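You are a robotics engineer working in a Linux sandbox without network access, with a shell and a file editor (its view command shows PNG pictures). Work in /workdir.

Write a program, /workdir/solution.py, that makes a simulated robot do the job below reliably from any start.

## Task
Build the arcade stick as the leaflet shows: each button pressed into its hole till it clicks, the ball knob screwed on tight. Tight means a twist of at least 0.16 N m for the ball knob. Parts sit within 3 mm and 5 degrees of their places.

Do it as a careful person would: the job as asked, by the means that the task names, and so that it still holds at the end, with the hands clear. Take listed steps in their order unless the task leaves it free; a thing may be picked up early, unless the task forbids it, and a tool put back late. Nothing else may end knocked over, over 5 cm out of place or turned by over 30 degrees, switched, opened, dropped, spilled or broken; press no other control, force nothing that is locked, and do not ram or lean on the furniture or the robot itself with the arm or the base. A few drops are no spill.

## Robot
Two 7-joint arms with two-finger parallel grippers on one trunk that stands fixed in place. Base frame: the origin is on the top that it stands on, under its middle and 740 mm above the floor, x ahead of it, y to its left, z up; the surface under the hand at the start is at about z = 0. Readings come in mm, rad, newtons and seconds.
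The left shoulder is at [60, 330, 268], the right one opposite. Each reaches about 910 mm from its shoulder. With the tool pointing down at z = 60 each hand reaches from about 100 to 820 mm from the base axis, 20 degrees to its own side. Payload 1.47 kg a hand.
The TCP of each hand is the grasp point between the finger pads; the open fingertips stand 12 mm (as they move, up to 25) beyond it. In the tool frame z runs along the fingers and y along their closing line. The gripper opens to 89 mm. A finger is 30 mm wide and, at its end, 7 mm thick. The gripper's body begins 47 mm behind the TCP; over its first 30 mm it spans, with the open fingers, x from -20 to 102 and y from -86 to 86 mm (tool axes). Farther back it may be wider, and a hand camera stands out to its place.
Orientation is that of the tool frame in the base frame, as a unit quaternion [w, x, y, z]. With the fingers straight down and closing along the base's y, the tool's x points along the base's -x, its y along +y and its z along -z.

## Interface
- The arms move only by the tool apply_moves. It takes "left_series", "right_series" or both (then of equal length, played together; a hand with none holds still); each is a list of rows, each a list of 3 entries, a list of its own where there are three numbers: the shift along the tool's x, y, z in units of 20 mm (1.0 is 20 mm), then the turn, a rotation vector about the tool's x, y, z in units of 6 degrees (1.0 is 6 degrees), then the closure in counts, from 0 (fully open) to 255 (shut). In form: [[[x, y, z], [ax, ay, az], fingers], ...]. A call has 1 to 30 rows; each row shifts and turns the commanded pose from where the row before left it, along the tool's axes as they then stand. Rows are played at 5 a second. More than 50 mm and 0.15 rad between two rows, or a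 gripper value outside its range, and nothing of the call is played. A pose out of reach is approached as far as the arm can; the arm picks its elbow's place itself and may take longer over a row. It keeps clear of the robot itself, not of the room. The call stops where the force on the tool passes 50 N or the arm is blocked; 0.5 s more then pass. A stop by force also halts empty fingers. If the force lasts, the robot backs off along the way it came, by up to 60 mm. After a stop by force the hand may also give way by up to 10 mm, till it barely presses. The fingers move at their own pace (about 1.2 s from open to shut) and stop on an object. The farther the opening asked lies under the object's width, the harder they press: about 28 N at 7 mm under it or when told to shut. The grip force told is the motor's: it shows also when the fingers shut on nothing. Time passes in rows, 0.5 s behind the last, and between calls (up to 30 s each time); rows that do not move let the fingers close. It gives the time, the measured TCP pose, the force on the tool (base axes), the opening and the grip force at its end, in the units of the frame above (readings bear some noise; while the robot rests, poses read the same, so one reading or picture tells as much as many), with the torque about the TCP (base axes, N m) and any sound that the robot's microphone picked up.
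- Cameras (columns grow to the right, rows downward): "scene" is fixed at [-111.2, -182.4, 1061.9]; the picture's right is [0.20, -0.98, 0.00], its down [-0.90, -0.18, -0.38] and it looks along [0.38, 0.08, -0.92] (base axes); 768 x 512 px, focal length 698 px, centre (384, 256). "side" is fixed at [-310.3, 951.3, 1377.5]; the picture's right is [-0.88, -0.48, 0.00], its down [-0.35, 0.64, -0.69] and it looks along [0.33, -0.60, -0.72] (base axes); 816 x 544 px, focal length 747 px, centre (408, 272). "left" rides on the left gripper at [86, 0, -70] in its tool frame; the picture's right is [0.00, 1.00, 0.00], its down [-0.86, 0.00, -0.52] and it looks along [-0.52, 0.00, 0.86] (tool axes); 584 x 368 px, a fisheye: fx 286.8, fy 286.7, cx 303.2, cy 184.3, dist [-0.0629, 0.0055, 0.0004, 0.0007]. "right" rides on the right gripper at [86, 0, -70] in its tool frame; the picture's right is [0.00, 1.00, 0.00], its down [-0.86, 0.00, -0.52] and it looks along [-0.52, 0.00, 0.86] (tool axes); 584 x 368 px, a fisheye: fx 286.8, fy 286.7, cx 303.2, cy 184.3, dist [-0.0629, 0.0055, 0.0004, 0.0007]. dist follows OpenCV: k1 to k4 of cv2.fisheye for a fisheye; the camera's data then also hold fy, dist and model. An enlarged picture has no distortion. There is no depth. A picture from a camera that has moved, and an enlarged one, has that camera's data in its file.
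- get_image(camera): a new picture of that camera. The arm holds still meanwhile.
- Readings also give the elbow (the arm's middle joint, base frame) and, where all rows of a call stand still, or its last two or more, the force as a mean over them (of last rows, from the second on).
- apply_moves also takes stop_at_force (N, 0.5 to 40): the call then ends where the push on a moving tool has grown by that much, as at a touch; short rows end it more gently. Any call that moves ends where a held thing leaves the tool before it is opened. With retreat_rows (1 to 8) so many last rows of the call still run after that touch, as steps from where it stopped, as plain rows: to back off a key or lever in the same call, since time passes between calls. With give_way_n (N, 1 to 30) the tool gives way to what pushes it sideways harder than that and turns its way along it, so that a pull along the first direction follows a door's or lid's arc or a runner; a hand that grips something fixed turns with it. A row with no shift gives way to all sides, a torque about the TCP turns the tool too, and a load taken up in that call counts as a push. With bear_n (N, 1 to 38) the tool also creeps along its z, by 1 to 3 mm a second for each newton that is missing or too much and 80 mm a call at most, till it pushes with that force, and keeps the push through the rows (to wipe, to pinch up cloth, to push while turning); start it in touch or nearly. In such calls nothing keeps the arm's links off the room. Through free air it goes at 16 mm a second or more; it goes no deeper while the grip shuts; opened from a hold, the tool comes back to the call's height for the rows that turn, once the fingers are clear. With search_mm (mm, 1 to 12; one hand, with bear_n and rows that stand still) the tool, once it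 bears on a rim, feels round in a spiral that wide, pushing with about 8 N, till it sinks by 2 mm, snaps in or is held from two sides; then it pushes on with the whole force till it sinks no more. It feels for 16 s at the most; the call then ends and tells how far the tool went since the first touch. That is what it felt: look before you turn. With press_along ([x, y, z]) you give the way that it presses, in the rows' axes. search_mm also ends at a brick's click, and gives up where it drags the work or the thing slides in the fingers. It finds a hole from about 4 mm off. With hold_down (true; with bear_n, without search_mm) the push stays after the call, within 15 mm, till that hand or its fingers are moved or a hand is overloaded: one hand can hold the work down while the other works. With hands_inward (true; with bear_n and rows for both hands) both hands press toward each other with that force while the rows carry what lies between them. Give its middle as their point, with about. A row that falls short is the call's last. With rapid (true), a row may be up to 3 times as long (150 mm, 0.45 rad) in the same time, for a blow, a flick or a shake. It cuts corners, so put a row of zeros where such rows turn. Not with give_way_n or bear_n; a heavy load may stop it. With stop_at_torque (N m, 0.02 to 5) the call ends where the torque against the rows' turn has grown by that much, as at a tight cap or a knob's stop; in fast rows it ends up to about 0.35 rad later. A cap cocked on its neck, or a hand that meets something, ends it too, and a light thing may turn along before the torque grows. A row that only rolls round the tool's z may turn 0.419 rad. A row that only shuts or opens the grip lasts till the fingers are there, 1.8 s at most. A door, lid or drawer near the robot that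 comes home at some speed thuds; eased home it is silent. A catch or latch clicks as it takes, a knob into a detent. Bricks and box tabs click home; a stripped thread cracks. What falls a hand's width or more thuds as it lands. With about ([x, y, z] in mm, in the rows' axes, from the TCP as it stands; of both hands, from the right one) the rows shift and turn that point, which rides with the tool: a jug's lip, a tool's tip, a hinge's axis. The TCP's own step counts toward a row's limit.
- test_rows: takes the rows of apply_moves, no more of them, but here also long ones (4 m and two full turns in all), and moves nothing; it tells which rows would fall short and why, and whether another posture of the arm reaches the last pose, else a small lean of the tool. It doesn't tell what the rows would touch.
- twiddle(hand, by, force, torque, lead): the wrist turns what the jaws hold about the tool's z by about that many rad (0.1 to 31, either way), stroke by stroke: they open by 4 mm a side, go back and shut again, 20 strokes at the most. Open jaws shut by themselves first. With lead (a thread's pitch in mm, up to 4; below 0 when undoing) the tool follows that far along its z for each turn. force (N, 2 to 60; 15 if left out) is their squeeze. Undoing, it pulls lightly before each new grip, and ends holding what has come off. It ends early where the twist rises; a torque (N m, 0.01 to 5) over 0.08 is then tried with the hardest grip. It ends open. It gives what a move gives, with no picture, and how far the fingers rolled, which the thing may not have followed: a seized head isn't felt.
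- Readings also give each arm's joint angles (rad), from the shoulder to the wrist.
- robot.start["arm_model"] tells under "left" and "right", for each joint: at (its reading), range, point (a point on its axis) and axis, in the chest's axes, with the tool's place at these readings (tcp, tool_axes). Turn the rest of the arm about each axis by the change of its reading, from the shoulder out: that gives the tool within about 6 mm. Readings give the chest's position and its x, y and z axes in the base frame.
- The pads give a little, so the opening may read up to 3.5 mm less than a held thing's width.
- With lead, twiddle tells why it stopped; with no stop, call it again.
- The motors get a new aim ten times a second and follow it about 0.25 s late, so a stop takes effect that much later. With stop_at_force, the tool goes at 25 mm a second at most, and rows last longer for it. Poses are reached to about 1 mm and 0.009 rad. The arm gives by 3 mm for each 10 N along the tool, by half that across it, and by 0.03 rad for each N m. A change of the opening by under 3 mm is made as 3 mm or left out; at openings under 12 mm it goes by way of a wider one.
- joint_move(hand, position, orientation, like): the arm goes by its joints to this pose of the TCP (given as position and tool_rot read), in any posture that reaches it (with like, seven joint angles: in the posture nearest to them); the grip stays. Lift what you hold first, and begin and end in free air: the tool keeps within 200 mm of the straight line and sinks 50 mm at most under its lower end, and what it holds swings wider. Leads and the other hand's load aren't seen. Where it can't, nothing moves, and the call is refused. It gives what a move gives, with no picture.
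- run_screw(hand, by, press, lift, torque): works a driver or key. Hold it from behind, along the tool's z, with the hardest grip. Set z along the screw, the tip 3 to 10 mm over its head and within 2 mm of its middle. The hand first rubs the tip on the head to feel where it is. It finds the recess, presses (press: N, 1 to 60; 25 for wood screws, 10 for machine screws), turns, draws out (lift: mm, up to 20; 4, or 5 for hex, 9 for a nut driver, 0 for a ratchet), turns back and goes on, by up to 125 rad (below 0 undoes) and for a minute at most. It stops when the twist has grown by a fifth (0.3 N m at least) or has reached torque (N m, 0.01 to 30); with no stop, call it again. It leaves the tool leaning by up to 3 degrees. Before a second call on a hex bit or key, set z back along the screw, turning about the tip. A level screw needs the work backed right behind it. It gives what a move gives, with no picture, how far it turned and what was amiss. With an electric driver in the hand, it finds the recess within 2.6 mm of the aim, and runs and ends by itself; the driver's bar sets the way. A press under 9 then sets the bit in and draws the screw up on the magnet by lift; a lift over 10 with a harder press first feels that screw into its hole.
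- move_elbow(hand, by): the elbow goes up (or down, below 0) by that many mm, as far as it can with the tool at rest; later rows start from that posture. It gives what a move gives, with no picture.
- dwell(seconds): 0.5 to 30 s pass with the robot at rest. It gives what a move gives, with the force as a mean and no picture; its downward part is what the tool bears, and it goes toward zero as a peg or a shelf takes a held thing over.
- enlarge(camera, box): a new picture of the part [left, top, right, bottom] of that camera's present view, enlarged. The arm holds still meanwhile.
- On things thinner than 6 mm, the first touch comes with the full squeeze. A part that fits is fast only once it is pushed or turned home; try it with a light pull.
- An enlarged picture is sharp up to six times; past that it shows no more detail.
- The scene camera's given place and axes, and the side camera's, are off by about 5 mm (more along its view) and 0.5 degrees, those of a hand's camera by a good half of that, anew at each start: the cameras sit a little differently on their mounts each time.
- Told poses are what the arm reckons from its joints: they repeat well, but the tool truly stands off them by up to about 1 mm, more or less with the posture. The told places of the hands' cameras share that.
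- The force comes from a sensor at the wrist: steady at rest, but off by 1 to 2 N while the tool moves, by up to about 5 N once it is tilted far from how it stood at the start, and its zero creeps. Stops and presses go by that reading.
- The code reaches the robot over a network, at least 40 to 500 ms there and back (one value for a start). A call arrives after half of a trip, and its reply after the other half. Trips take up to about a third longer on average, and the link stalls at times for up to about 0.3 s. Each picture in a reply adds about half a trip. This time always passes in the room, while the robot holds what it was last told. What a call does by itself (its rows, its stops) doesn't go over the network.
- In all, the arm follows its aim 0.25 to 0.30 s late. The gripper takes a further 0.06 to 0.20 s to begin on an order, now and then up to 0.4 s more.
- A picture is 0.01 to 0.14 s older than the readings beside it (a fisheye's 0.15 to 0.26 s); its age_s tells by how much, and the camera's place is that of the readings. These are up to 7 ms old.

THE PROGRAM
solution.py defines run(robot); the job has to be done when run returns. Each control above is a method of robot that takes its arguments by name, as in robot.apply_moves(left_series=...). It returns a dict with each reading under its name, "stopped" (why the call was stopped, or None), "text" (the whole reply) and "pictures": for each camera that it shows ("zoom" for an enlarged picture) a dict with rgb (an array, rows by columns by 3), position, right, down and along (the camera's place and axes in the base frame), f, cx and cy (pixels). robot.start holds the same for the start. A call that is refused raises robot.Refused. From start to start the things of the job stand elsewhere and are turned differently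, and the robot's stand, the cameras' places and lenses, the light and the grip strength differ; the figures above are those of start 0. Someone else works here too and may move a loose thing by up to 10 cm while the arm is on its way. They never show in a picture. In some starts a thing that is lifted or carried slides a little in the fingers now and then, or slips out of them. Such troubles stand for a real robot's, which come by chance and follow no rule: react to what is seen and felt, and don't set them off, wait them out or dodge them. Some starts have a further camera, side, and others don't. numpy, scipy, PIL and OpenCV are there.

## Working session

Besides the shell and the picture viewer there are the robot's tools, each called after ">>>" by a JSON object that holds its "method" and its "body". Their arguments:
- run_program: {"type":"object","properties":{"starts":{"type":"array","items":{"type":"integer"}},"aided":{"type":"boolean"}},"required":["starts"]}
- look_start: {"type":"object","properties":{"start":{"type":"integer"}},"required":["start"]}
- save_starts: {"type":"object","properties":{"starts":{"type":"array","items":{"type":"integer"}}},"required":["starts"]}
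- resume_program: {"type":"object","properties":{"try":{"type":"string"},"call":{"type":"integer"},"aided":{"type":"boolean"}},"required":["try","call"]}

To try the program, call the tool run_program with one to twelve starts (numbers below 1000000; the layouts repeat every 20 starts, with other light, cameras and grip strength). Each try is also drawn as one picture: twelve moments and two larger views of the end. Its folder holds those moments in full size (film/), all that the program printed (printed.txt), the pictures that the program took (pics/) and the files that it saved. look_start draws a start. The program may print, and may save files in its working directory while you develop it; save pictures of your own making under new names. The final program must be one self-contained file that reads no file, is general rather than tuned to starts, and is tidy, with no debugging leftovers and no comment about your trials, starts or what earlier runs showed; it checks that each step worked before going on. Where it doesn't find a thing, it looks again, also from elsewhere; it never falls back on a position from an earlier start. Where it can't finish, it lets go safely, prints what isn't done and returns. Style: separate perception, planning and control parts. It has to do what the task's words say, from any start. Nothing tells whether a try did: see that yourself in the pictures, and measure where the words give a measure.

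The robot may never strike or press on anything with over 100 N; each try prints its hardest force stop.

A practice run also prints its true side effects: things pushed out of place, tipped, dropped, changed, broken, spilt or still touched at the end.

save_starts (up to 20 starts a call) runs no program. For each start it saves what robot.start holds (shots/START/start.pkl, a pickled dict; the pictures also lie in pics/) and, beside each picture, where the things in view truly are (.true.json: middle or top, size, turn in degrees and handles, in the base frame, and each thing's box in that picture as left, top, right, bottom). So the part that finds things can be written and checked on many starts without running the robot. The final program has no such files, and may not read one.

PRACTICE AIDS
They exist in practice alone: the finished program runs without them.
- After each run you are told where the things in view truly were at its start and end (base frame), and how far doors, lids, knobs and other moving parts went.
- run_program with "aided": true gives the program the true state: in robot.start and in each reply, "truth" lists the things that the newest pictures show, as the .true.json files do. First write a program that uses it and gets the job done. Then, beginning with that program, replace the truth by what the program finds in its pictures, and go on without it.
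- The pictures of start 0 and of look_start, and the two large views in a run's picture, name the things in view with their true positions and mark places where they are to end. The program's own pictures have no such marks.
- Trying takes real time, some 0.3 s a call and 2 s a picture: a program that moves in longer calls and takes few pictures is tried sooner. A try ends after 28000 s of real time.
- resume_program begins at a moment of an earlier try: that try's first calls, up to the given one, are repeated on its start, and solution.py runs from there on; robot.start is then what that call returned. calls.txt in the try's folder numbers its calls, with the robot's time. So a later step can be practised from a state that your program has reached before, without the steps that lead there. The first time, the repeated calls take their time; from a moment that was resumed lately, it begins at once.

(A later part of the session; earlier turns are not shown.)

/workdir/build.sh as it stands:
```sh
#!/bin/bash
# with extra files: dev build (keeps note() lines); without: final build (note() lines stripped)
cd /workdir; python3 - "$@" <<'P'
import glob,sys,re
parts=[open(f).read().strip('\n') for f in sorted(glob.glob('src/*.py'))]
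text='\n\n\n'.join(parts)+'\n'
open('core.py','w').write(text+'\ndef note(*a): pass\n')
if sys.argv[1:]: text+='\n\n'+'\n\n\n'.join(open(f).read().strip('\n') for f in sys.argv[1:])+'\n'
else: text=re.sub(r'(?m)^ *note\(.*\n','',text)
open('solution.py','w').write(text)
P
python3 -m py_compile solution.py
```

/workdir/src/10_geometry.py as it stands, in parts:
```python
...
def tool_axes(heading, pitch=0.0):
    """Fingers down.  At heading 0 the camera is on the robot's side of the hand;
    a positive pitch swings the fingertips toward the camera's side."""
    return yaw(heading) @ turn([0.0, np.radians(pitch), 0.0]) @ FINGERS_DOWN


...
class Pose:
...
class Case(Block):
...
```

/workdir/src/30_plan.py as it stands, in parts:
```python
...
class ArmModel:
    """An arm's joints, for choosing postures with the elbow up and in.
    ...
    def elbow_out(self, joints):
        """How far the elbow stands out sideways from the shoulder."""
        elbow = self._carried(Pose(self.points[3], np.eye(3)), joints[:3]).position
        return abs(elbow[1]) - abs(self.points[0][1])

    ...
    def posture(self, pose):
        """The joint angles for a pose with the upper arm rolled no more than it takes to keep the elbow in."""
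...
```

```bash
cd /workdir; cat src/30_plan.py src/40_arm.py
```

```text
# =============================================================================
# Planning
# =============================================================================

INWARD = {"left": 90.0, "right": -90.0}     # the heading with the camera toward the other arm
OUTWARD = {"left": 1.0, "right": -1.0}      # the sign of y on each arm's side
SHOULDER = np.array([60.0, 330.0])          # the left one; the right one is opposite
TRAVEL_Z = 145.0                            # of the TCP
CARRY_Z = 99.0                              # of a carried part's lowest point
CLEAR_AHEAD = 140.0                         # how far beyond the case's middle the table is kept for the kit
ELBOW_ROOM = 100.0                          # how far an elbow may stand out sideways from its shoulder
LEANING = 6.0                               # degrees from which a part has to be stood up


class ArmModel:
    """An arm's joints, for choosing postures with the elbow up and in.
    Left to itself the elbow may swing out sideways, into the room."""

    def __init__(self, start, side):
        model = start["arm_model"][side]
        chest = Pose(np.asarray(start["chest position"], float), np.transpose(start["chest axes"]))
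        self.at = np.array(model["at"])
        self.limits = np.array(model["range"]) + [0.04, -0.04]
        self.points = chest.to_base(model["point"])
        self.axes = unit(np.array(model["axis"]) @ chest.axes.T)
        self.tool = Pose(chest.to_base(model["tcp"]), chest.axes @ np.transpose(model["tool_axes"]))

    def _carried(self, pose, joints):
        """Where a pose that rides on the arm goes with the first joints at these angles."""
        count = len(joints)
        turns = turn(self.axes[:count] * (joints - self.at[:count])[:, None])
        for point, rotation in zip(self.points[:count][::-1], turns[::-1]):
            pose = Pose(point + rotation @ (pose.position - point), rotation @ pose.axes)
        return pose

    def pose(self, joints):
        return self._carried(self.tool, joints)

    def elbow_out(self, joints):
        """How far the elbow stands out sideways from the shoulder."""
        elbow = self._carried(Pose(self.points[3], np.eye(3)), joints[:3]).position
        return abs(elbow[1]) - abs(self.points[0][1])

    def _solve(self, pose, guess):
        """The joint angles for a pose with the upper arm rolled as in a guess, or None."""
        def errors(free):
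            reached = self.pose(np.insert(free, 2, guess[2]))
            return np.append((reached.position - pose.position) / 300.0, turn_vector(reached.axes @ pose.axes.T))

        fit = least_squares(errors, np.delete(guess, 2), method="lm")
        joints = np.insert(fit.x, 2, guess[2])
        joints[6] = np.radians(wrap(np.degrees(joints[6])))
        inside = np.all((joints > self.limits[:, 0]) & (joints < self.limits[:, 1]))
        return joints if inside and fit.cost < 1e-6 else None

    def posture(self, pose):
        """The joint angles for a pose with the upper arm rolled no more than it takes to keep the elbow in."""
        ahead = np.radians(bearing(pose.position - self.points[0])) * np.sign(self.axes[0] @ UP)
        joints = np.array([ahead, -0.2, 0.0, 2.3, 0.0, 1.0, 0.0])
        to_turn = wrap(heading_of(pose.axes) - heading_of(self.pose(joints).axes))
        joints[6] = np.radians(to_turn) * np.sign(self.axes[6] @ -self.tool.axes[:, 2])
        joints = self._solve(pose, joints)
        while joints is not None and self.elbow_out(joints) > ELBOW_ROOM:
            rolled = [self._solve(pose, joints + roll * np.eye(7)[2]) for roll in (-0.15, 0.15)]
            joints = next((other for other in rolled
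                           if other is not None and self.elbow_out(other) < self.elbow_out(joints)), None)
        return joints

    def raised_to_reach(self, pose):
        """The pose, raised if it is so near the shoulder that the arm can't fold for it."""
        raised = (pose.moved(rise * UP) for rise in np.arange(0.0, 200.0, 10.0))
        return next((pose for pose in raised if self.posture(pose) is not None), None)

    def sag(self, start, end):
        """How far the TCP sinks under its lower end on the way between two postures."""
        heights = [self.pose(joints).position[2] for joints in np.linspace(start, end, 9)]
        return min(heights[0], heights[-1]) - min(heights)


# ---- poses to look from

def looking_at(target, distance, heading):
    """The tool pose that has the hand camera straight above a point."""
    axes = tool_axes(heading, CAMERA_PITCH)
    return Pose(target + distance * UP - axes @ CAMERA_PLACE, axes)


def parking_pose(side):
    return Pose(np.array([310.0, 410.0 * OUTWARD[side], 260.0]), tool_axes(INWARD[side]))


def case_lookouts(side):
    return [looking_at(np.array([x, y * OUTWARD[side], 0.0]), 420.0, INWARD[side])
            for x, y in ((290.0, 30.0), (290.0, 200.0), (400.0, 100.0))]


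def calibration_poses(side, case):
    """Views of the holes that differ in roll, place, height and pitch."""
    middle = case.to_base(HOLES.mean(axis=0))
    inward = INWARD[side]
    rolls = [Pose(middle + 135.0 * UP, tool_axes(inward * share)) for share in (0.0, 1.0, 2.0)]
    aside = yaw(inward) @ [20.0, 70.0, 0.0]
    shifts = [Pose(middle + 100.0 * UP + aside * [sign, 1.0, 0.0], tool_axes(inward)) for sign in (1, -1)]
    return rolls + shifts + [looking_at(middle, 230.0, inward)]


def part_lookouts(side, case, case_first):
    """Wide views of the holder, the case and the table round them."""
    places = [(0.0, 290.0, 320.0), (0.0, 60.0, 400.0), (0.0, 400.0, 340.0), (-60.0, 180.0, 400.0)]
    return [looking_at(case.to_base([x, y * OUTWARD[side]], 0.0), distance, INWARD[side])
            for x, y, distance in (places[1::-1] + places[2:] if case_first else places)]


def close_looks(side, place, case):
    """Two poses that show a place from different sides; the second is right over it.
    Close beside the case the camera is turned away from it."""
    x, y = case.to_local(place)
    beside = 0.0 < y * OUTWARD[side] - CASE_HALF[1] < 30.0
    over = Pose(at_height(place, max(TRAVEL_Z, place[2] + 85.0)), tool_axes(-INWARD[side] if beside else INWARD[side]))
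    return [over.moved([-85.0 if x > 25.0 else 85.0, 0.0, 0.0]), over]


def within_reach(side, place, case):
    """Whether a place is in the part of the table where an arm fetches parts."""
    x, y = case.to_local(place)
    from_shoulder = np.linalg.norm(place[:2] - SHOULDER * [1.0, OUTWARD[side]])
    return -230.0 < x < CLEAR_AHEAD + 20.0 and -CASE_HALF[1] < y * OUTWARD[side] < 520.0 and from_shoulder > 120.0


# ---- grasps

def finger_points(pose, gap):
    """Points round the ends of both fingers and a little way up them."""
    return pose.to_base([(x, side * (gap / 2 + y), fingertip_reach(gap) - back) for side in (-1, 1)
                         for x in np.linspace(-FINGER_HALF_WIDTH, FINGER_HALF_WIDTH, 7)
                         for y, back in ((0.0, 0.0), (FINGER_THICKNESS, 0.0), (12.0, 12.0), (16.0, 28.0))])


def hand_points(pose, gap):
    """Points on the camera, the knuckles, the gripper's body and the wrist."""
    camera = [(x, y, -HAND_BEHIND) for x in (50.0, 75.0, CAMERA_REACH) for y in (-22.0, 0.0, 22.0)]
    knuckles = [(x, side * (gap / 2 + y), -HAND_BEHIND) for x in (-20.0, 20.0) for side in (-1, 1)
                for y in (0.0, 21.0, 42.0)]
    back = [(x, y, z) for x, z in ((-25.0, -80.0), (-40.0, -110.0), (-48.0, -170.0), (-48.0, -250.0))
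            for y in (-30.0, 0.0, 30.0)]
    return pose.to_base(camera + knuckles + back)


@dataclass
class Surroundings:
    """What stands round a part that is to be picked up or put down."""
    case: Case
    holders: list
    posts: list             # each a middle, a radius and the height of its top

    def height(self, points, margin):
        """How high things stand within a margin of some points."""
        fixtures = [(self.case.to_base(SHAFT), 6.5, SHAFT_TOP_Z)]
        fixtures += [(self.case.to_base(key), 8.0, PANEL_Z + 10.0) for key in KEYS]
        heights = [block.top * block.covers(points, margin) for block in (self.case, *self.holders)]
        heights += [top * (np.linalg.norm(points[:, :2] - middle[:2], axis=1) < radius + margin)
                    for middle, radius, top in fixtures + self.posts]
        return np.max(heights + [TRAVEL_Z * (self.case.to_local(points)[:, 0] > CLEAR_AHEAD + 10.0)], axis=0)

    def headroom(self, pose, gaps, margin):
        """How far the hand could sink from a pose with its fingers at some openings."""
        fingers = np.vstack([finger_points(pose, gap) for gap in gaps])
        hand = hand_points(pose, max(gaps))
        return min((fingers[:, 2] - self.height(fingers, margin)).min(),
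                   (hand[:, 2] - np.maximum(self.height(hand, 12.0), 48.0)).min() - 6.0)


def posts_of(parts, doubt=0.0):
    """Upright cylinders round the pieces of some parts, taller by a doubt about their heights."""
    return [(part.middle, max(radius for _, radius in piece), part.foot[2] + piece[-1][0] + doubt)
            for part in parts for piece in part.kind.pieces]


@dataclass
class Grasp:
    part: Part
    pose: Pose
    width: float
    cost: float = 0.0

    @property
    def opening(self):
        return max(self.width + 13.0, 28.0)

    def overlap(self, pose):
        """How far the fingertips go past the part's grip point from a pose."""
        return fingertip_reach(self.width) - pose.to_local(self.part.grip_point)[2]

    def is_like(self, other):
        return (np.linalg.norm(self.pose.position - other.pose.position) < 5.0
                and np.linalg.norm(turn_vector(self.pose.axes @ other.pose.axes.T)) < 0.2)


def approaches(side, part):
    """The part, its width, the hand's heading and pitch, and a cost, for each way to come at it.
    A fallen part is best taken with the camera toward its top, to be stood up by pitching the hand."""
    kind = part.kind
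    if not LEANING < part.tilt < 180.0 - LEANING:
        best = 0.0 if part.tilt < 90.0 else -12.0
        return [(part, 2 * kind.radius, INWARD[side] + change, pitch, abs(change) / 30.0 + abs(pitch - best))
                for change in range(-165, 181, 15) for pitch in (0.0, -4.0, -8.0, -12.0, -16.0, -22.0)]
    ends = [part] + ([Part(kind, part.middle, -part.axis)] if kind is SLEEVE else [])
    across = [(end, 2 * kind.radius, bearing(end.axis) + change, pitch, cost + abs(pitch - best) / 5.0)
              for end in ends for change, best, cost in ((180.0, -10.0, 0.0), (0.0, 0.0, 6.0))
              for pitch in (-20.0, -10.0, 0.0, 10.0, 20.0)]
    lengthwise = [(part, kind.height, bearing(part.axis) + change, pitch, 25.0 + abs(pitch) / 2.0)
                  for change in (-90.0, 90.0) for pitch in (-20.0, -10.0, 0.0, 10.0, 20.0)]
    return across + (lengthwise if abs(part.tilt - 90.0) < 15.0 else [])


def grasp_options(side, part, around, failed):
    """Ways to grip a part as deeply as what is under the hand allows, the best first."""
    kind, options = part.kind, []
    for end, width, heading, pitch, cost in approaches(side, part):
        axes = tool_axes(heading, pitch)
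        middle = end.middle if width == kind.height else end.grip_point
        for aside, (margin, risk) in itertools.product((0.0, 5.0, -5.0, 10.0, -10.0), ((6.0, 0.0), (1.5, 8.0))):
            grasp = Grasp(end, Pose(middle - axes @ [aside, 0.0, fingertip_reach(width) - kind.overlap], axes), width)
            room = around.headroom(grasp.pose, (width, grasp.opening), margin)
            grasp.pose = grasp.pose.moved(UP * max(0.0, 1.5 - room))
            overlap = grasp.overlap(grasp.pose)
            grasp.cost = (cost + risk + 2.0 * abs(aside) + 0.5 * (kind.overlap - overlap) + 5.0 * max(0.0, 3.0 - overlap)
                          + 20.0 * sum(grasp.is_like(other) for other in failed))
            if overlap > -1.0:
                options.append(grasp)
    return sorted(options, key=lambda grasp: grasp.cost)


# ---- placing

def gripped(part, tool):
    """A part in the tool's frame, once the fingers have centred it and turned it square to their pads."""
    held = part.seen_from(tool)
    square = [0.0, 1.0, 0.0] if abs(held.axis[1]) > 0.7 else [1.0, 0.0, 1.0]
    return Part(part.kind, held.middle * [1.0, 0.0, 1.0], unit(held.axis * square))


def is_home(part, step):
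    return part.foot[2] < step.home_z + 2.5


def carrying_pose(held, foot, heading):
    """The tool pose that stands a held part, given in the tool frame, upright with its foot at a point."""
    axes = tool_axes(heading)
    axes = swing(axes @ held.axis, UP) @ axes
    return Pose(foot - axes @ held.foot, axes)


def lowest_point(held, tool, gap):
    """The height of the lowest point of a held part and the fingers."""
    return min(held.carried_by(tool.moved(200.0 * UP)).lowest - 200.0, finger_points(tool, gap)[:, 2].min())


def putting_down_poses(side, held, gap, around):
    """Poses in which a held part can be let go on the spare spot, the most useful first:
    standing, or else lying with its top where the left hand can take it to stand it up."""
    options = []
    for heading, pitch in itertools.product((90.0, -90.0, 0.0, 180.0), np.arange(-30.0, 76.0, 2.5)):
        axes = tool_axes(heading, pitch)
        pose = Pose(around.case.to_base(SPARE_SPOT) - axes @ held.middle, axes)
        pose = pose.moved((PANEL_Z - lowest_point(held, pose, gap)) * UP)
        part = held.carried_by(pose)
        costs = [(part.tilt, 0.0, 18.0), (abs(part.tilt - 85.0), 150.0 + 50.0 * part.axis[1], 22.0)]
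        cost = min([extra + off for off, extra, leeway in costs if off < leeway] + [300.0 + abs(part.tilt - 85.0)])
        if around.headroom(pose, (gap + 10.0,), 1.5) > -0.5:
            options.append((cost + abs(wrap(heading - INWARD[side])) / 90.0, pose))
    return [pose for _, pose in sorted(options, key=lambda option: option[0])]
# =============================================================================
# Control
# =============================================================================

SETTLING = 0.5              # seconds till the arm rests and the camera shows it


class Arm:
    """One arm with its gripper and camera.  It keeps track of the commanded pose,
    since every row is a step from it."""

    GAPS = (0.0, 7.9, 18.7, 36.7, 54.0, 72.0, FULL_GAP)
    COUNTS = (252, 230, 200, 150, 100, 50, 0)
    SHUT = 255
    GIVE = np.array([0.15, 0.15, 0.3])      # mm per newton, tool axes

    def __init__(self, robot, side):
        self.robot = robot
        self.side = side
        self.model = ArmModel(robot.start, side)
        self.reply = robot.start
        self.lens = {key: value for key, value in robot.start["pictures"][side].items() if key != "rgb"}
        self.picture_size = np.array(robot.start["pictures"][side]["rgb"].shape[1::-1])
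        self.mount = np.zeros(6)
        self.white = np.ones(3)
        self.aim = self.pose
        self.clicks = 0
        self.set_gap(self.gap)

    # ---- readings

    def reading(self, name):
        return np.asarray(self.reply[f"{self.side}_{name}"], float)

    @property
    def pose(self):
        return Pose(self.reading("position"),
                    Rotation.from_quat(np.roll(self.reading("tool_rot"), -1)).as_matrix())

    @property
    def gap(self):
        return float(self.reading("finger_gap"))

    @property
    def force(self):
        return self.reading("mean force" if f"{self.side}_mean force" in self.reply else "force")

    @property
    def holding(self):
        return self.counts == self.SHUT and self.gap > 5.0

    # ---- calls

    def _take(self, reply):
        """Takes in a reply.  Returns whether the call ran to its end."""
        self.reply = reply
        self.clicks += "snap" in (reply.get("heard") or "")
        return not reply["stopped"] and "out of reach" not in reply["text"]

    def _row(self, shift=np.zeros(3)):
        return [(shift / 20.0).tolist(), [0.0, 0.0, 0.0], int(self.counts)]

    def _rows(self, by, step):
        count = max(1, int(np.ceil(np.linalg.norm(by) / step)))
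        return [self._row(self.aim.axes.T @ by / count)] * count

    def _play(self, rows, **options):
        return self._take(self.robot.apply_moves(**{f"{self.side}_series": rows}, **options))

    def _adopt_pose(self, share=1.0):
        """Brings the commanded pose into line with the readings, wholly or in part."""
        pose = self.pose
        told = pose.position - pose.axes @ (self.GIVE * (pose.axes.T @ self.force))
        self.aim = Pose(self.aim.position + share * (told - self.aim.position),
                        turn(share * turn_vector(pose.axes @ self.aim.axes.T)) @ self.aim.axes)

    # ---- motion

    def shift(self, by, step=30.0, **options):
        """Moves in a straight line.  Returns whether it got to the end."""
        rows = self._rows(by, step) + [self._row()] * 2
        for first in range(0, len(rows), 30):
            if not self._play(rows[first:first + 30], **options):
                self._adopt_pose()
                return False
        self.aim = self.aim.moved(by)
        if np.linalg.norm(self.force) < 2.5:
            self._adopt_pose(0.4)
        return True

    def go_to(self, position, step=30.0):
        if not self.shift(position - self.aim.position, step):
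            raise Trouble("the arm was stopped on its way")

    def rise_to(self, z):
        """Goes straight up, slowly at first."""
        for height, step in ((min(z, self.aim.position[2] + 24.0), 12.0), (z, 30.0)):
            if height > self.aim.position[2] + 2.0:
                self.go_to(at_height(self.aim.position, height), step)

    def travel(self, goal, height=TRAVEL_Z):
        """Goes over the work to a pose, or to above it where that is lower than the way
        or too near the shoulder."""
        goal = self.model.raised_to_reach(goal.at_z(max(height, goal.position[2])))
        if goal is None:
            raise Trouble("a place is out of reach")
        self.rise_to(height)
        sag = self.model.sag(self.reading("joint angles"), self.model.posture(goal))
        if sag > 4.0 and min(self.aim.position[2], goal.position[2]) - sag < height:
            self.rise_to(height + sag)
            self._swing(self.model.raised_to_reach(goal.at_z(max(height + sag, goal.position[2]))) or goal)
        self._swing(goal)

    def _swing(self, goal):
        try:
            reply = self.robot.joint_move(hand=self.side, position=goal.position.tolist(),
                                          orientation=np.roll(Rotation.from_matrix(goal.axes).as_quat(), 1).tolist(),
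                                          like=self.model.posture(goal).tolist())
        except self.robot.Refused as refusal:
            raise Trouble("the arm has no way to a place") from refusal
        if not self._take(reply):
            self._adopt_pose()
            raise Trouble("the arm was stopped on its way")
        self.aim = goal
        self._take(self.robot.dwell(seconds=SETTLING))

    def can_shift(self, by):
        return "fall short" not in self.robot.test_rows(**{f"{self.side}_series": self._rows(by, 40.0)})["text"]

    def line_up(self, point, goal):
        """Corrects the arm's play till a point of the tool frame stands over a goal."""
        for _ in range(4):
            error = goal - self.pose.to_base(point)
            if np.linalg.norm(error[:2]) < 0.25 or not self.shift(error):
                break

    def lower(self, by, touch, step=3.0):
        """Goes down till it meets something.  Returns whether the way was free."""
        return by <= 0.0 or self.shift(-by * UP, step, stop_at_force=touch)

    def feel(self, push, width):
        """Bears down and feels round for a way in."""
        self._play([self._row()] * 3, bear_n=push, search_mm=width)
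        self._adopt_pose()

    def twist(self, by):
        """Screws on what the fingers hold and lets go.  Returns whether it is tight."""
        self._take(self.robot.twiddle(hand=self.side, by=by, force=20.0, torque=TIGHT, lead=THREAD_PITCH))
        self._adopt_pose()
        self.set_gap(self.gap)
        return "torque asked" in (self.reply["stopped"] or "")

    def set_gap(self, gap):
        """Sets the opening that goes with the next rows."""
        self.counts = int(round(np.interp(gap, self.GAPS, self.COUNTS))) if gap > 0 else self.SHUT

    def fingers(self, gap):
        before = self.counts
        self.set_gap(gap)
        if self.counts != before and not self._play([self._row()]):
            self._adopt_pose()

    # ---- camera

    def look(self):
        return View(self.robot.get_image(camera=self.side)["pictures"][self.side], self.mount, self.white)

    def zoom(self, middle, radius):
        """An enlarged picture of a ball of space."""
        axes = self.pose.axes @ turn([0.0, -np.radians(CAMERA_PITCH), 0.0])
        camera = View({**self.lens, "position": self.pose.to_base(CAMERA_PLACE),
                       "right": axes[:, 1], "down": -axes[:, 0], "along": axes[:, 2]}, self.mount)
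        half = camera.focal[0] * np.arcsin(min(0.8, radius / np.linalg.norm(middle - camera.origin)))
        half = float(np.clip(half, 24.0, self.picture_size[1] / 2 - 1))
        centre = np.clip(camera.project(middle), half, self.picture_size - half)
        box = [int(value) for value in (*(centre - half), *(centre + half))]
        return View(self.robot.enlarge(camera=self.side, box=box)["pictures"]["zoom"], self.mount, self.white)
```

```bash
cd /workdir; cat src/50_job.py
```

```text
# =============================================================================
# The job
# =============================================================================

ATTEMPTS = 6


class Job:
    """Works through the leaflet with one arm at a time; the other waits at its side."""

    def __init__(self, robot):
        self.arms = {side: Arm(robot, side) for side in INWARD}
        self.arm = None
        self.case = None
        self.holders = {}
        self.done = []
        self.astray = False     # whether the part of this step may have been left on the case
        self.failed = []        # grasps of this step that came to nothing
        self.held = None        # the part between the fingers, in the tool frame
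        self.gone = {side: set() for side in INWARD}    # kinds of which a side seems to have no more

    def use(self, side):
        for arm in self.arms.values():
            if arm.side != side and self.arm in (arm, None):
                arm.travel(parking_pose(arm.side))
        self.arm = self.arms[side]
        self.arm.fingers(FULL_GAP)
        return self.arm

    def fitted_parts(self):
        return [standing(step.kind, self.case.to_base(step.place), step.home_z) for step in self.done]

    def surroundings(self, spots=()):
        return Surroundings(self.case, [holder for holder in self.holders.values() if holder],
                            posts_of(self.fitted_parts()) + posts_of(spots, 12.0))

    # ---- looking

    def look_for_case(self):
        for pose in case_lookouts(self.arm.side):
            self.arm.travel(pose)
            case = find_case(self.arm.look())
            if case:
                return case
        return None

    def survey(self):
        """Finds the case and calibrates both hand cameras on its panel."""
        for side in self.arms:
            self.use(side)
            self.case = self.case or self.look_for_case()
            if self.case:
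                break
        else:
            raise Trouble("the case was not found")
        for side in sorted(self.arms, key=lambda side: side != self.arm.side):
            self.calibrate_camera(side)

    def calibrate_camera(self, side):
        arm = self.use(side)
        for _ in range(3):
            pictures = []
            for pose in calibration_poses(side, self.case):
                arm.travel(pose)
                pictures.append(arm.zoom(self.case.to_base(HOLES.mean(axis=0)), 80.0).picture)
            mount, case, error = calibrate(pictures, self.case)
            note("calib", side, mount.tolist(), case, error)
            if error < 0.2:
                arm.mount, self.case = mount, case
                arm.white = panel_white([View(picture, mount) for picture in pictures], case)
                return
            self.case = self.look_for_case() or self.case
        raise Trouble("the panel was not seen clearly")

    def case_is_in_place(self, place):
        """Looks at the panel round a place and takes over any small shift of the case."""
        view = self.arm.zoom(self.case.to_base(place), 48.0)
        case = refine_case(view, self.case, range(len(self.done), len(HOLES)))
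        note("refined", case and case.to_base(place) - self.case.to_base(place))
        self.case = case or self.case
        return case is not None

    def follow_case(self):
        """Looks whether the case has been moved."""
        case = self.look_for_case()
        if case and np.abs(case.to_base(HOLES) - self.case.to_base(HOLES)).max() > 6.0:
            note("CASE MOVED", case)
            self.case = case

    def close_views(self, place):
        views = []
        for pose in close_looks(self.arm.side, place, self.case):
            self.arm.travel(pose)
            views.append(self.arm.zoom(place, 45.0))
        return views

    def find(self, kind):
        """A loose part of a kind and what stands round it."""
        for side in sorted(self.arms, key=lambda side: (kind in self.gone[side], side != self.arm.side)):
            self.use(side)
            for pose in part_lookouts(side, self.case, self.astray):
                found = self.find_from(pose, kind)
                if found:
                    return found
        raise Trouble(f"no loose {kind.name} was found")

    def find_from(self, lookout, kind):
        side, fitted = self.arm.side, self.fitted_parts()
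        self.arm.travel(lookout)
        view = self.arm.look()
        self.holders[side] = find_holder(view, self.case) or self.holders.get(side)
        spots = [Part(other, place, UP) for other in {*BUTTONS.values(), SLEEVE, BALL, kind}
                 for place in spot_parts(view, other, self.case, fitted)]
        likely = [spot.middle for spot in spots if spot.kind is kind and within_reach(side, spot.middle, self.case)]
        for place in sorted(likely[:3], key=lambda place: not (self.astray and self.case.covers(place))):
            part = locate_part(self.close_views(place), kind, place, self.case, fitted)
            if part and all(np.linalg.norm(part.middle - other.middle) > 8.0 for other in fitted):
                return part, [spot for spot in spots if spot.kind is not WASHER
                              and np.linalg.norm((spot.middle - part.middle)[:2]) > 15.0]
        return None

    def find_on_place(self, step):
        """The step's part, if it is in its hole or on the shaft."""
        self.arm.fingers(FULL_GAP)
        views = self.close_views(self.case.to_base(step.place, step.home_z + step.kind.height / 2))
        return locate_on_place(views, step, self.case, self.fitted_parts())

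    # ---- handling

    def pick(self, part, neighbours=()):
        arm = self.arm
        options = (grasp for grasp in grasp_options(arm.side, part, self.surroundings(neighbours), self.failed)
                   if arm.model.posture(grasp.pose) is not None)
        for grasp in itertools.islice(options, 6):
            arm.travel(grasp.pose)
            if arm.can_shift(grasp.pose.position - arm.aim.position):
                self.failed.append(grasp)
                self.close_on(grasp)
                self.failed.pop()
                return
        raise Trouble(f"the fingers have no room round the {part.kind.name}")

    def close_on(self, grasp):
        arm, kind = self.arm, grasp.part.kind
        note("grasp", grasp.pose.position, heading_of(grasp.pose.axes), angle_between(grasp.pose.axes[:, 2], -UP), grasp.overlap(grasp.pose), grasp.cost)
        above, tip = grasp.pose.moved(35.0 * UP), np.array([0.0, 0.0, 20.0])
        arm.set_gap(grasp.opening)
        arm.go_to(above.position)
        arm.line_up(tip, above.to_base(tip))
        if not arm.lower(arm.pose.position[2] - grasp.pose.position[2], touch=4.0, step=5.0):
            arm.shift(arm.pose.position + 2.0 * UP - arm.aim.position)
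            note("MET", grasp.overlap(arm.pose))
            if grasp.overlap(arm.pose) < min(1.0, grasp.overlap(grasp.pose) - 2.0):
                raise Trouble(f"the fingers met something on the way down to the {kind.name}")
        if kind is WASHER and grasp.overlap(grasp.pose) < 1.0:
            self.touch_floor(grasp.width)
        arm.fingers(0.0)
        note("gripped", arm.gap, arm.pose.position - grasp.pose.position, arm.force)
        if not (arm.holding and -9.0 < arm.gap - grasp.width < 3.0):
            raise Trouble(f"the fingers missed the {kind.name}")
        self.held = gripped(grasp.part, arm.pose)

    def touch_floor(self, width):
        """Sets the fingertips so that they just clear the floor when they close on a flat part."""
        self.arm.lower(8.0, touch=3.0, step=0.6)
        self.arm.shift((fingertip_reach(width) - fingertip_reach(self.arm.gap) + 0.1) * UP
                       + self.arm.pose.position - self.arm.aim.position)

    def check_grip(self):
        if not self.arm.holding:
            raise Trouble(f"the {self.held.kind.name} slipped out")

    def held_foot_z(self):
        return self.arm.pose.to_base(self.held.foot)[2]

    def carry(self, pose):
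        """Takes the held part over the work to above a pose."""
        hanging = max(tool.position[2] - lowest_point(self.held, tool, self.arm.gap) for tool in (pose, self.arm.pose))
        self.arm.travel(pose, CARRY_Z + hanging)
        self.check_grip()

    def release(self):
        self.arm.fingers(self.arm.gap + 11.0)
        self.held = None
        self.arm.rise_to(TRAVEL_Z)

    def put_down(self):
        """Puts the held part on the bare panel, as near to upright as the hand can turn it."""
        arm, self.astray = self.arm, True
        poses = putting_down_poses(arm.side, self.held, arm.gap, self.surroundings())
        pose = next((pose for pose in poses if arm.model.posture(pose) is not None), None)
        if pose is None:
            raise Trouble(f"the {self.held.kind.name} can't be put down")
        note("put down", pose.position, heading_of(pose.axes), angle_between(pose.axes[:, 2], -UP), self.held.carried_by(pose).tilt)
        self.carry(pose)
        arm.go_to(pose.position + 14.0 * UP)
        arm.lower(15.0, touch=2.5, step=1.5)
        note("  touched at", arm.pose.position - pose.position)
        self.release()

    def fetch(self, kind):
        """Takes a loose part upright into the fingers, standing it up first if it has fallen."""
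        for _ in range(5):
            part, neighbours = self.find(kind)
            self.pick(part, neighbours)
            if part.tilt <= LEANING or kind is WASHER and angle_between(self.held.axis, -UP) < 25.0:
                return
            self.put_down()
            self.use("left")
        raise Trouble(f"the {kind.name} did not stand up")

    def let_go(self):
        """Frees the hand after a trouble."""
        try:
            if self.held and self.arm.holding:
                self.put_down()
        except Trouble:
            if self.arm.holding:
                self.arm.lower(self.arm.pose.position[2] - 20.0, touch=3.0)
        if self.arm.counts == Arm.SHUT:
            self.arm.fingers(self.arm.gap + 11.0)
        self.held = None
        self.arm.rise_to(TRAVEL_Z)

    # ---- fitting

    def aim_at(self, step):
        """Brings the held part over its place, and sees how it lies in the fingers and where the place is."""
        arm = self.arm
        for _ in range(2):
            self.carry(carrying_pose(self.held, self.case.to_base(step.place, CARRY_Z), INWARD[arm.side]))
            if self.case_is_in_place(step.place):
                break
            self.follow_case()
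        else:
            raise Trouble(f"the place for the {step.kind.name} was not seen")
        expected = self.held.carried_by(arm.pose)
        seen = locate_held(arm.zoom(expected.middle, 36.0), expected, arm.pose, arm.gap)
        if seen is None:
            raise Trouble(f"the {step.kind.name} has turned in the fingers")
        self.held = gripped(seen, arm.pose)

    def enter(self, step):
        """Starts the held part into its hole or onto the shaft."""
        arm = self.arm
        for attempt in range(4):
            self.aim_at(step)
            above = self.case.to_base(step.place, step.rim_z + 7.0)
            arm.go_to(arm.aim.position + above - arm.pose.to_base(self.held.foot), step=15.0)
            arm.line_up(self.held.foot, above)
            arm.lower(self.held_foot_z() - step.entered_z + 4.0, touch=3.0)
            self.check_grip()
            note("lowered", arm.pose.to_base(self.held.foot) - self.case.to_base(step.place, 0.0), arm.force)
            if attempt > 0 and self.held_foot_z() > step.entered_z + 0.5:
                arm.feel(6.0, 3.0)
                self.check_grip()
                note("FELT", self.held_foot_z(), arm.reply["stopped"])
            if self.held_foot_z() < step.entered_z:
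                return
        raise Trouble(f"the {step.kind.name} did not find its way")

    def slide_down(self, step):
        """Lowers the entered part as far as the fingers can go with it, and lets it go."""
        arm = self.arm
        floor = SEATED_Z + step.kind.height if is_button(step.kind) else PANEL_Z
        travel = min(self.held_foot_z() - step.home_z, finger_points(arm.pose, arm.gap)[:, 2].min() - floor) - 1.5
        free = arm.lower(travel, touch=12.0 if is_button(step.kind) else 8.0, step=2.0)
        note("slid", free, self.held_foot_z(), arm.force)
        if not free and step.kind is SLEEVE and arm.holding and self.held_foot_z() > step.home_z + 8.0:
            arm.feel(6.0, 2.0)
            note("FELT", self.held_foot_z(), arm.reply["stopped"])
        self.release()

    def press_home(self, step, button):
        """Presses a button that sits in its hole with the shut fingers till it clicks."""
        arm, clicks = self.arm, self.arm.clicks
        tip = np.array([0.0, 0.0, fingertip_reach(0.0)])
        above = self.case.to_base(step.place, button.foot[2] + step.kind.height + 6.0)
        arm.fingers(0.0)
        arm.go_to(arm.aim.position + above - arm.pose.to_base(tip))
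        arm.line_up(tip, above)
        arm.lower(9.0, touch=3.0, step=1.5)
        rest = arm.force[2]
        for depth in (7.0,) + (3.0,) * 12:
            pressed = arm.shift(-depth * UP, step=1.5)
            standing_out = arm.pose.to_base(tip)[2] - step.home_z - step.kind.height
            if arm.clicks > clicks or not pressed or arm.force[2] - rest > 34.0 or standing_out < -4.0:
                break
        note("pressed", arm.clicks - clicks, arm.force, standing_out)
        arm.rise_to(TRAVEL_Z)
        if not -3.0 < standing_out < (2.5 if arm.clicks > clicks else 1.0):
            raise Trouble(f"the {step.kind.name} did not click in")

    def screw_on(self, step):
        """Turns the held ball till it is tight, and tries that once more."""
        self.held = None
        tight = any(self.arm.twist(20.0) for _ in range(5)) and self.arm.twist(1.0)
        note("twisted", tight, self.arm.reply["stopped"])
        self.arm.rise_to(self.arm.aim.position[2] + 50.0)
        if not tight:
            raise Trouble(f"the {step.kind.name} did not come tight")

    def fit(self, step):
        """One go at a step.  After a trouble the part may have fallen into its place."""
        part = self.find_on_place(step) if self.astray else None
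        if part is None:
            self.fetch(step.kind)
            self.enter(step)
        elif step.kind is BALL or not (is_button(step.kind) or is_home(part, step)):
            self.pick(part)
        if self.held:
            (self.screw_on if step.kind is BALL else self.slide_down)(step)
            part = self.find_on_place(step)
        if part and is_button(step.kind):
            self.press_home(step, part)
        elif not part or not is_home(part, step):
            raise Trouble(f"the {step.kind.name} is not in its place")

    def do_step(self, step):
        self.astray, self.failed = False, []
        for attempt in range(ATTEMPTS):
            try:
                if attempt:
                    self.let_go()
                    self.follow_case()
                self.fit(step)
            except Trouble as trouble:
                note("TROUBLE", str(trouble))
                self.astray = True
                if attempt == ATTEMPTS - 1:
                    raise
            else:
                self.done.append(step)
                self.gone[self.arm.side].add(step.kind)
                note("DONE", step.kind.name)
                return

    def build(self):
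        self.survey()
        for step in STEPS:
            self.do_step(step)

    def withdraw(self):
        if self.arm:
            self.let_go()
            self.arm.travel(parking_pose(self.arm.side))


def run(robot):
    job = Job(robot)
    for stage in (job.build, job.withdraw):
        try:
            stage()
        except (Trouble, robot.Refused) as trouble:
            print("Stopped:", trouble)
    left = [step.kind.name for step in STEPS[len(job.done):]]
    print("Not done: " + ", ".join(left) if left else "The arcade stick is built.")
```

```bash
cd /workdir; for f in tmp/dev.py tmp/sab.py tmp/s1.py tmp/rec.py tmp/v6.py tmp/v11.py tmp/odd.py; do echo "=== $f"; cat $f; done
```

```text
=== tmp/dev.py
import pickle as _pk, hashlib as _hl, copyreg as _cr, re as _re
_LOG=open('log.txt','w'); _S={'n':0,'t':0,'truth':{},'rec':[],'elbow':0,'press':''}
def _fmt(x):
    if isinstance(x,np.ndarray): return str(np.round(x,2).tolist()).replace(' ','')
    if isinstance(x,(float,np.floating)): return str(round(float(x),2))
    if isinstance(x,Case): return f'Case({_fmt(x.middle)},{x.heading:.2f})'
    if isinstance(x,Part): return f'{x.kind.name}@{_fmt(x.foot)}ax{_fmt(x.axis)}'
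    if isinstance(x,Kind): return x.name
    if isinstance(x,(tuple,list)): return '('+','.join(_fmt(y) for y in x)+')'
    return str(x)
def note(*a): print(f"#{_S['n']} {_S['t']:.0f}s",*[_fmt(x) for x in a],file=_LOG,flush=True)
log=note
def _plain(x):
    if isinstance(x,View): return ('View',{k:v for k,v in x.__dict__.items() if k in('white','origin','axes','focal','centre','fisheye')},_hl.md5(np.ascontiguousarray(x.rgb)).hexdigest())
    if isinstance(x,Kind): return ('Kind',x.name)
    if isinstance(x,Step): return ('Step',STEPS.index(x))
    if isinstance(x,Part): return ('Part',x.kind.name,x.middle,x.axis)
    if isinstance(x,Pose): return ('Pose',x.position,x.axes)
    if isinstance(x,Case): return ('Case',x.middle,x.heading)
    if isinstance(x,(list,tuple,range)): return [_plain(y) for y in x]
    return x
def _record(name):
    f=globals()[name]
    def g(*a):
        _S['rec'].append(dict(f=name,n=_S['n'],args=_plain(a),truth=dict(_S['truth']))); return f(*a)
    globals()[name]=g
for _n in('locate_part','locate_held','refine_case','spot_parts','find_case','locate_on_place'):
    if _n in globals(): _record(_n)
def _truth(r,side):
    T=[t for t in r.get('truth') or [] if any(k in t['name'] for k in('button','knob','washer','shaft','case','holder'))]
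    _S['truth']={'T':[(t['name'],t['centre'],t['tilt'],t['yaw']) for t in T]}
    return _S['truth']['T']
class _Spy:
    def __init__(s,r): s._r=r; s.start=r.start; s.Refused=r.Refused
    def __getattr__(s,k):
        f=getattr(s._r,k)
        def call(**kw):
            try: r=f(**kw)
            except s.Refused as e: note('  REFUSED',k,str(e)[:200]); raise
            _S['n']+=1; _S['t']=r.get('time',_S['t'])
            if r.get('stopped') and not ('stop_at_force' in kw and 'as was asked' in r['stopped']) and 'torque asked' not in r['stopped']: note('  STOP',k,r['stopped'][:160])
            if r.get('heard') and r.get('heard')!='snap': note('  HEARD',r['heard'])
            if 'out of reach' in r['text'] and k not in('test_rows','move_elbow'): note('  SHORT',[l[:120] for l in r['text'].split('\n') if 'reach' in l])
            for l in r['text'].split('\n'):
                if ('leant' in l or 'hardest press' in l) and l!=_S['press']: _S['press']=l; note('  LEAN',l)
            if 'right_elbow' in r and _S['n']>6 and r['right_elbow'][1]<min(_S['elbow'],-440): _S['elbow']=r['right_elbow'][1]; note('  ELBOW',r['right_elbow'],r['right_position'])
            if 'truth' in r: _truth(r,None)
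            return r
        return call
_run=run
def run(robot):
    try: _run(_Spy(robot))
    except Exception:
        import traceback; note(traceback.format_exc()); print('CRASH')
    _pk.dump(_S['rec'],open('rec.pkl','wb'))
=== tmp/sab.py
import os as _os
_START=int(_os.getcwd().split('start')[-1].split('_')[0].split('/')[0]) if 'start' in _os.getcwd() else int(_hl.md5(str(_os.getpid()).encode()).hexdigest()[:6],16)
_rng=None; _hit=set()
_SAB=dict(kinds=('button','sleeve','washer'),stages='ABBBCD',salt=0,only=None)
def _where(kind,near):
    key=kind.name.split()[0] if 'button' in kind.name else kind.name
    T=[t for t in _S['truth'].get('T',[]) if key in t[0] and 'holder' not in t[0]]
    return [(t[1],t[2]) for t in T]
def _drop(job,by=np.zeros(3)):
    arm=job.arm; g=arm.gap; n=max(1,int(np.ceil(np.linalg.norm(by)/25))); rows=arm._rows(by,25.0)
    arm.set_gap(g+6); rows=rows[:-2]+[arm._row(arm.aim.axes.T@by/n)]*min(2,n)+[arm._row()]*3
    arm._play(rows); arm._adopt_pose(); arm.fingers(0.0); arm._take(arm.robot.dwell(seconds=2.0))
_aim=Job.aim_at
def _aim_at(job,step):
    global _rng
    i=STEPS.index(step)
    if i in _hit or not any(k in step.kind.name for k in _SAB['kinds']): return _aim(job,step)
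    _hit.add(i); arm=job.arm
    if _rng is None: _rng=np.random.default_rng(int(abs(job.arms['left'].lens['position'][0])*100)+_SAB['salt'])
    stage=_rng.choice(list(_SAB['stages'])); f=_rng.uniform(.1,.9); pitch=_rng.choice([0,0,10,-10,20])
    if stage in 'AB':
        arm.rise_to(CARRY_Z+45)
        if pitch: arm.travel(Pose(arm.aim.position,tool_axes(heading_of(arm.aim.axes),pitch)))
        by=(job.case.to_base(step.place)-arm.aim.position)*[1,1,0]*(f if stage=='B' else 0)
        _drop(job,by)
    else:
        _aim(job,step)
        if stage=='D': arm.shift(-UP*f*(job.held_foot_z()-step.rim_z))
        arm.shift(np.append(_rng.normal(0,2,2),0)); _drop(job)
    arm.robot.get_image(camera='scene')
    note('SABOTAGE',step.kind.name,stage,f,pitch,'tcp',job.case.to_local(arm.pose.position),'now',[(job.case.to_local(np.array(c)),c[2],t) for c,t in _where(step.kind,None)])
    job.check_grip()
Job.aim_at=_aim_at
_do=Job.do_step
def _do_step(job,step):
    try: _do(job,step)
    except Trouble as t:
        note('GAVE UP',step.kind.name,str(t)); print('gave up',step.kind.name,t); job.let_go(); job.done.append(step)
        if not is_button(step.kind): raise
Job.do_step=_do_step
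def _build(job):
    job.survey()
    for step in STEPS:
        if _SAB['only'] is None or any(k in step.kind.name for k in _SAB['only']): job.do_step(step)
Job.build=_build
=== tmp/s1.py
_SAB.update(only=('button','sleeve','washer'))
=== tmp/rec.py
import sys,pickle,glob,hashlib,os; sys.path[:0]=['/workdir/tmp','/workdir']
from core import *
from mont import mont
KINDS={k.name:k for k in (*BUTTONS.values(),SLEEVE,WASHER,BALL)}
def load(run,names):
    run='/workdir/runs/'+os.path.basename(run); idx=run+'/idx.pkl'
    if not os.path.exists(run+'/rec.pkl'): return
    rd=lambda f:np.ascontiguousarray(cv2.imread(f)[:,:,::-1])
    if not os.path.exists(idx): pickle.dump({hashlib.md5(rd(f)).hexdigest():f for f in glob.glob(run+'/pics/*.png')},open(idx,'wb'))
    files=pickle.load(open(idx,'rb'))
    def un(x):
        if isinstance(x,tuple):
            if x[0]=='View':
                v=View.__new__(View); v.__dict__.update(x[1]); v.rgb=rd(files[x[2]]); v.file=files[x[2]]; return v
            if x[0]=='Kind': return KINDS[x[1]]
            if x[0]=='Part': return Part(KINDS[x[1]],x[2],x[3])
            if x[0]=='Step': return STEPS[x[1]]
            if x[0]=='Pose': return Pose(x[1],x[2])
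            if x[0]=='Case': return Case(x[1],x[2])
        return [un(y) for y in x] if isinstance(x,list) else x
    for r in pickle.load(open(run+'/rec.pkl','rb')):
        if r['f'] in names:
            try: a=un(r['args'])
            except KeyError: continue
            yield dict(r,args=a,run=os.path.basename(run))
def runs(*pats): return sorted(r for p in pats for r in glob.glob('/workdir/runs/'+p))
def draw(v,parts=(),outline=None):
    im=v.rgb[:,:,::-1].copy()
    for p,c in zip(parts,((255,255,255),(0,255,0),(255,255,0))):
        if p is None: continue
        for q in v.project(outlines(v,p)[0]): cv2.circle(im,tuple(q.round().astype(int).tolist()),2,c,-1)
    return im
=== tmp/v6.py
from rec import *
np.set_printoptions(precision=2,suppress=True,linewidth=150)
s=pickle.load(open('shots/10/start.pkl','rb'))
for side in('left','right'):
  m=ArmModel(s,side)
  for cy in(-90,10,110):
    case=Case(np.array([282.,cy]),0.)
    P=[parking_pose(side),*calibration_poses(side,case),*case_lookouts(side),*part_lookouts(side,case),*close_looks(side,case.to_base([-67,280*OUTWARD[side]],26),case),*close_looks(side,case.to_base([-67,380*OUTWARD[side]],26),case)]
    P+=[Pose(case.to_base(SPARE_SPOT,z),tool_axes(90,p)) for z,p in ((80,75),(145,75),(90,0))]
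    R=[m.raised_to_reach(p) for p in P]
    print(side,cy,[None if r is None else int(r.position[2]-p.position[2]) for p,r in zip(P,R)], round(max(m.sag(m.posture(a),m.posture(b)) for a,b in itertools.combinations([r for r in R if r],2)),1))
print(looking_at(np.array([290,30,0.]),420,90).position)
=== tmp/v11.py
from rec import *
import time,core
if os.environ.get("NOFALL"): core.match_fallen=lambda *a:Match(None,0)
res={}; ims=[]
for run in runs(*sys.argv[1:]):
    for r in load(run,['locate_part']):
        views,kind,near,known=r['args']
        key=kind.name.split()[0] if 'button' in kind.name else kind.name
        T=[t for t in r['truth']['T'] if key in t[0] and 'holder' not in t[0] and 'plug' not in t[0]]
        T=min(T,key=lambda t:np.linalg.norm(np.array(t[1])-near),default=('none',[0,0,0],0))
        t=time.time()
        m=match_washer(views,near) if kind is WASHER else match_coloured(views,kind,near,known); p,s=m.part,m.support
        t=time.time()-t
        d=p.middle-T[1] if p else np.zeros(3)
        tilt=p.tilt if p else -1
        if p is None or np.linalg.norm(d)>2.4 or s<.5 or abs(tilt-T[2])>5 or T[2]>5:
            print(r['run'],r['n'],kind.name,near.round(),'true',T[1],T[2],'err',d.round(1),'tilt',round(tilt),round(s,2),round(t,1))
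            ims+=[draw(v,[p]) for v in views]
        else: res.setdefault(kind.name+str(round(p.foot[2]/4)*4),[]).append((*d,s,t))
for k,v in sorted(res.items()):
    v=np.array(v); print(k,len(v),'mean',v.mean(axis=0).round(2),'sd',v.std(axis=0).round(2),'min score',v[:,3].min().round(2))
if ims: mont('/workdir/tmp/m1.png',ims[:24],6,300)
=== tmp/odd.py
import sys,glob,re
for run in sorted(r for p in sys.argv[1:] for r in glob.glob('/workdir/runs/'+p)):
    print('==',run.split('/')[-1])
    for l in open(run+'/log.txt'):
        w=l.split(); odd=re.search('TROUBLE|STOP|HEARD|SHORT|LEAN|REFUSED|FELT|put down|CASE|Traceback|Error|SABOT|GAVE|DONE',l)
        if 'ELBOW' in l and float(l.split(',')[1])<-475: odd=1
        m=re.search(r'in hand ([\d.]+) ([\d.]+)',l)
        if m and (float(m[2])>float(m[1])+.05 or float(m[2])<.55): odd=1
        m=re.search(r'(match|on place) [a-z ]+ ([\d.]+) ',l)
        if m and float(m[2])<.54: odd=1
        if 'match' in l and 'ax[0.0,0.0,1.0]' not in l: odd=1
        if 'slid False' in l or 'pressed 0' in l or 'refined None' in l: odd=1
        m=re.search(r'calib .* ([\d.]+)$',l)
        if m and float(m[1])>.08: odd=1
        if odd: print(l.rstrip()[:170])
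```

```bash
cd /workdir; ./build.sh tmp/dev.py; sed -i 's/part_lookouts(side,case)/part_lookouts(side,case,False)/' tmp/v6.py; cat >> tmp/v6.py <<'E'
m=ArmModel(s,'right')
import time
case=Case(np.array([282.,110]),0.)
for xy in ((182,-247),(150,-300),(215,-309),(236,-304),(200,-200),(150,-170),(120,-200),(250,-400),(180,-420),(300,-500)):
    for z in (46,145):
        t=time.time();j=m.posture(Pose(np.array([*xy,z],float),tool_axes(-90)))
        print(xy,z,j,None if j is None else round(m.elbow_out(j)),round(time.time()-t,2))
E
PYTHONPATH=tmp python3 tmp/v6.py
```

```text
Traceback (most recent call last):
  File "/workdir/tmp/v6.py", line 1, in <module>
    from rec import *
  File "/workdir/tmp/rec.py", line 2, in <module>
    from core import *
  File "/workdir/core.py", line 12, in <module>
    import cv2
ModuleNotFoundError: No module named 'cv2'
```

```bash
cd /workdir; python3 tmp/v6.py
```

```text
left -90 [0, 0, 0, 0, 0, 0, 0, 0, 0, 0, 0, 0, 0, 0, 0, 0, 0, 0, 0, 0, 0] 35.2
left 10 [0, 0, 0, 0, 0, 0, 0, 0, 0, 0, 0, 0, 0, 0, 0, 0, 0, 0, 0, 0, 0] 40.7
left 110 [0, 0, 0, 0, 0, 0, 0, 0, 0, 0, 0, 0, 0, 0, 0, 0, 0, 0, 0, 0, 0] 44.7
right -90 [0, 0, 0, 0, 0, 0, 0, 0, 0, 0, 0, 0, 0, 0, 0, 0, 0, 0, 0, 0, 0] 22.3
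right 10 [0, 0, 0, 0, 0, 0, 0, 0, 0, 0, 0, 0, 0, 0, 0, 0, 0, 0, None, None, 0] 2.5
right 110 [0, 0, 0, 0, 0, 0, 0, 0, 0, 0, 0, 0, 0, 0, 0, 0, 0, 0, None, None, 0] 2.5
[290.    67.48 315.64]
(182, -247) 46 None None 0.01
(182, -247) 145 None None 0.01
(150, -300) 46 None None 0.01
(150, -300) 145 None None 0.01
(215, -309) 46 None None 0.01
(215, -309) 145 [ 0.13 -1.32  0.    3.11  0.    1.35 -1.44] 36 0.01
(236, -304) 46 None None 0.0
(236, -304) 145 [ 0.15 -1.15  0.    3.07  0.    1.23 -1.43] 36 0.0
(200, -200) 46 None None 0.0
(200, -200) 145 [ 0.47 -1.09  0.3   3.03  0.29  1.2  -1.06] 94 0.02
(150, -170) 46 None None 0.0
(150, -170) 145 [ 0.47 -1.28  0.6   3.02  0.58  1.38 -1.03] 95 0.03
(120, -200) 46 None None 0.01
(120, -200) 145 None None 0.01
(250, -400) 46 None None 0.0
(250, -400) 145 [-0.35 -0.98  0.    3.01  0.    1.11 -1.92] -74 0.0
(180, -420) 46 None None 0.01
(180, -420) 145 None None 0.01
(300, -500) 46 [-0.62 -0.19  0.    2.87  0.    0.46 -2.19] -2 0.0
(300, -500) 145 [-0.62 -0.5   0.    2.76  0.    0.88 -2.19] -55 0.0
```

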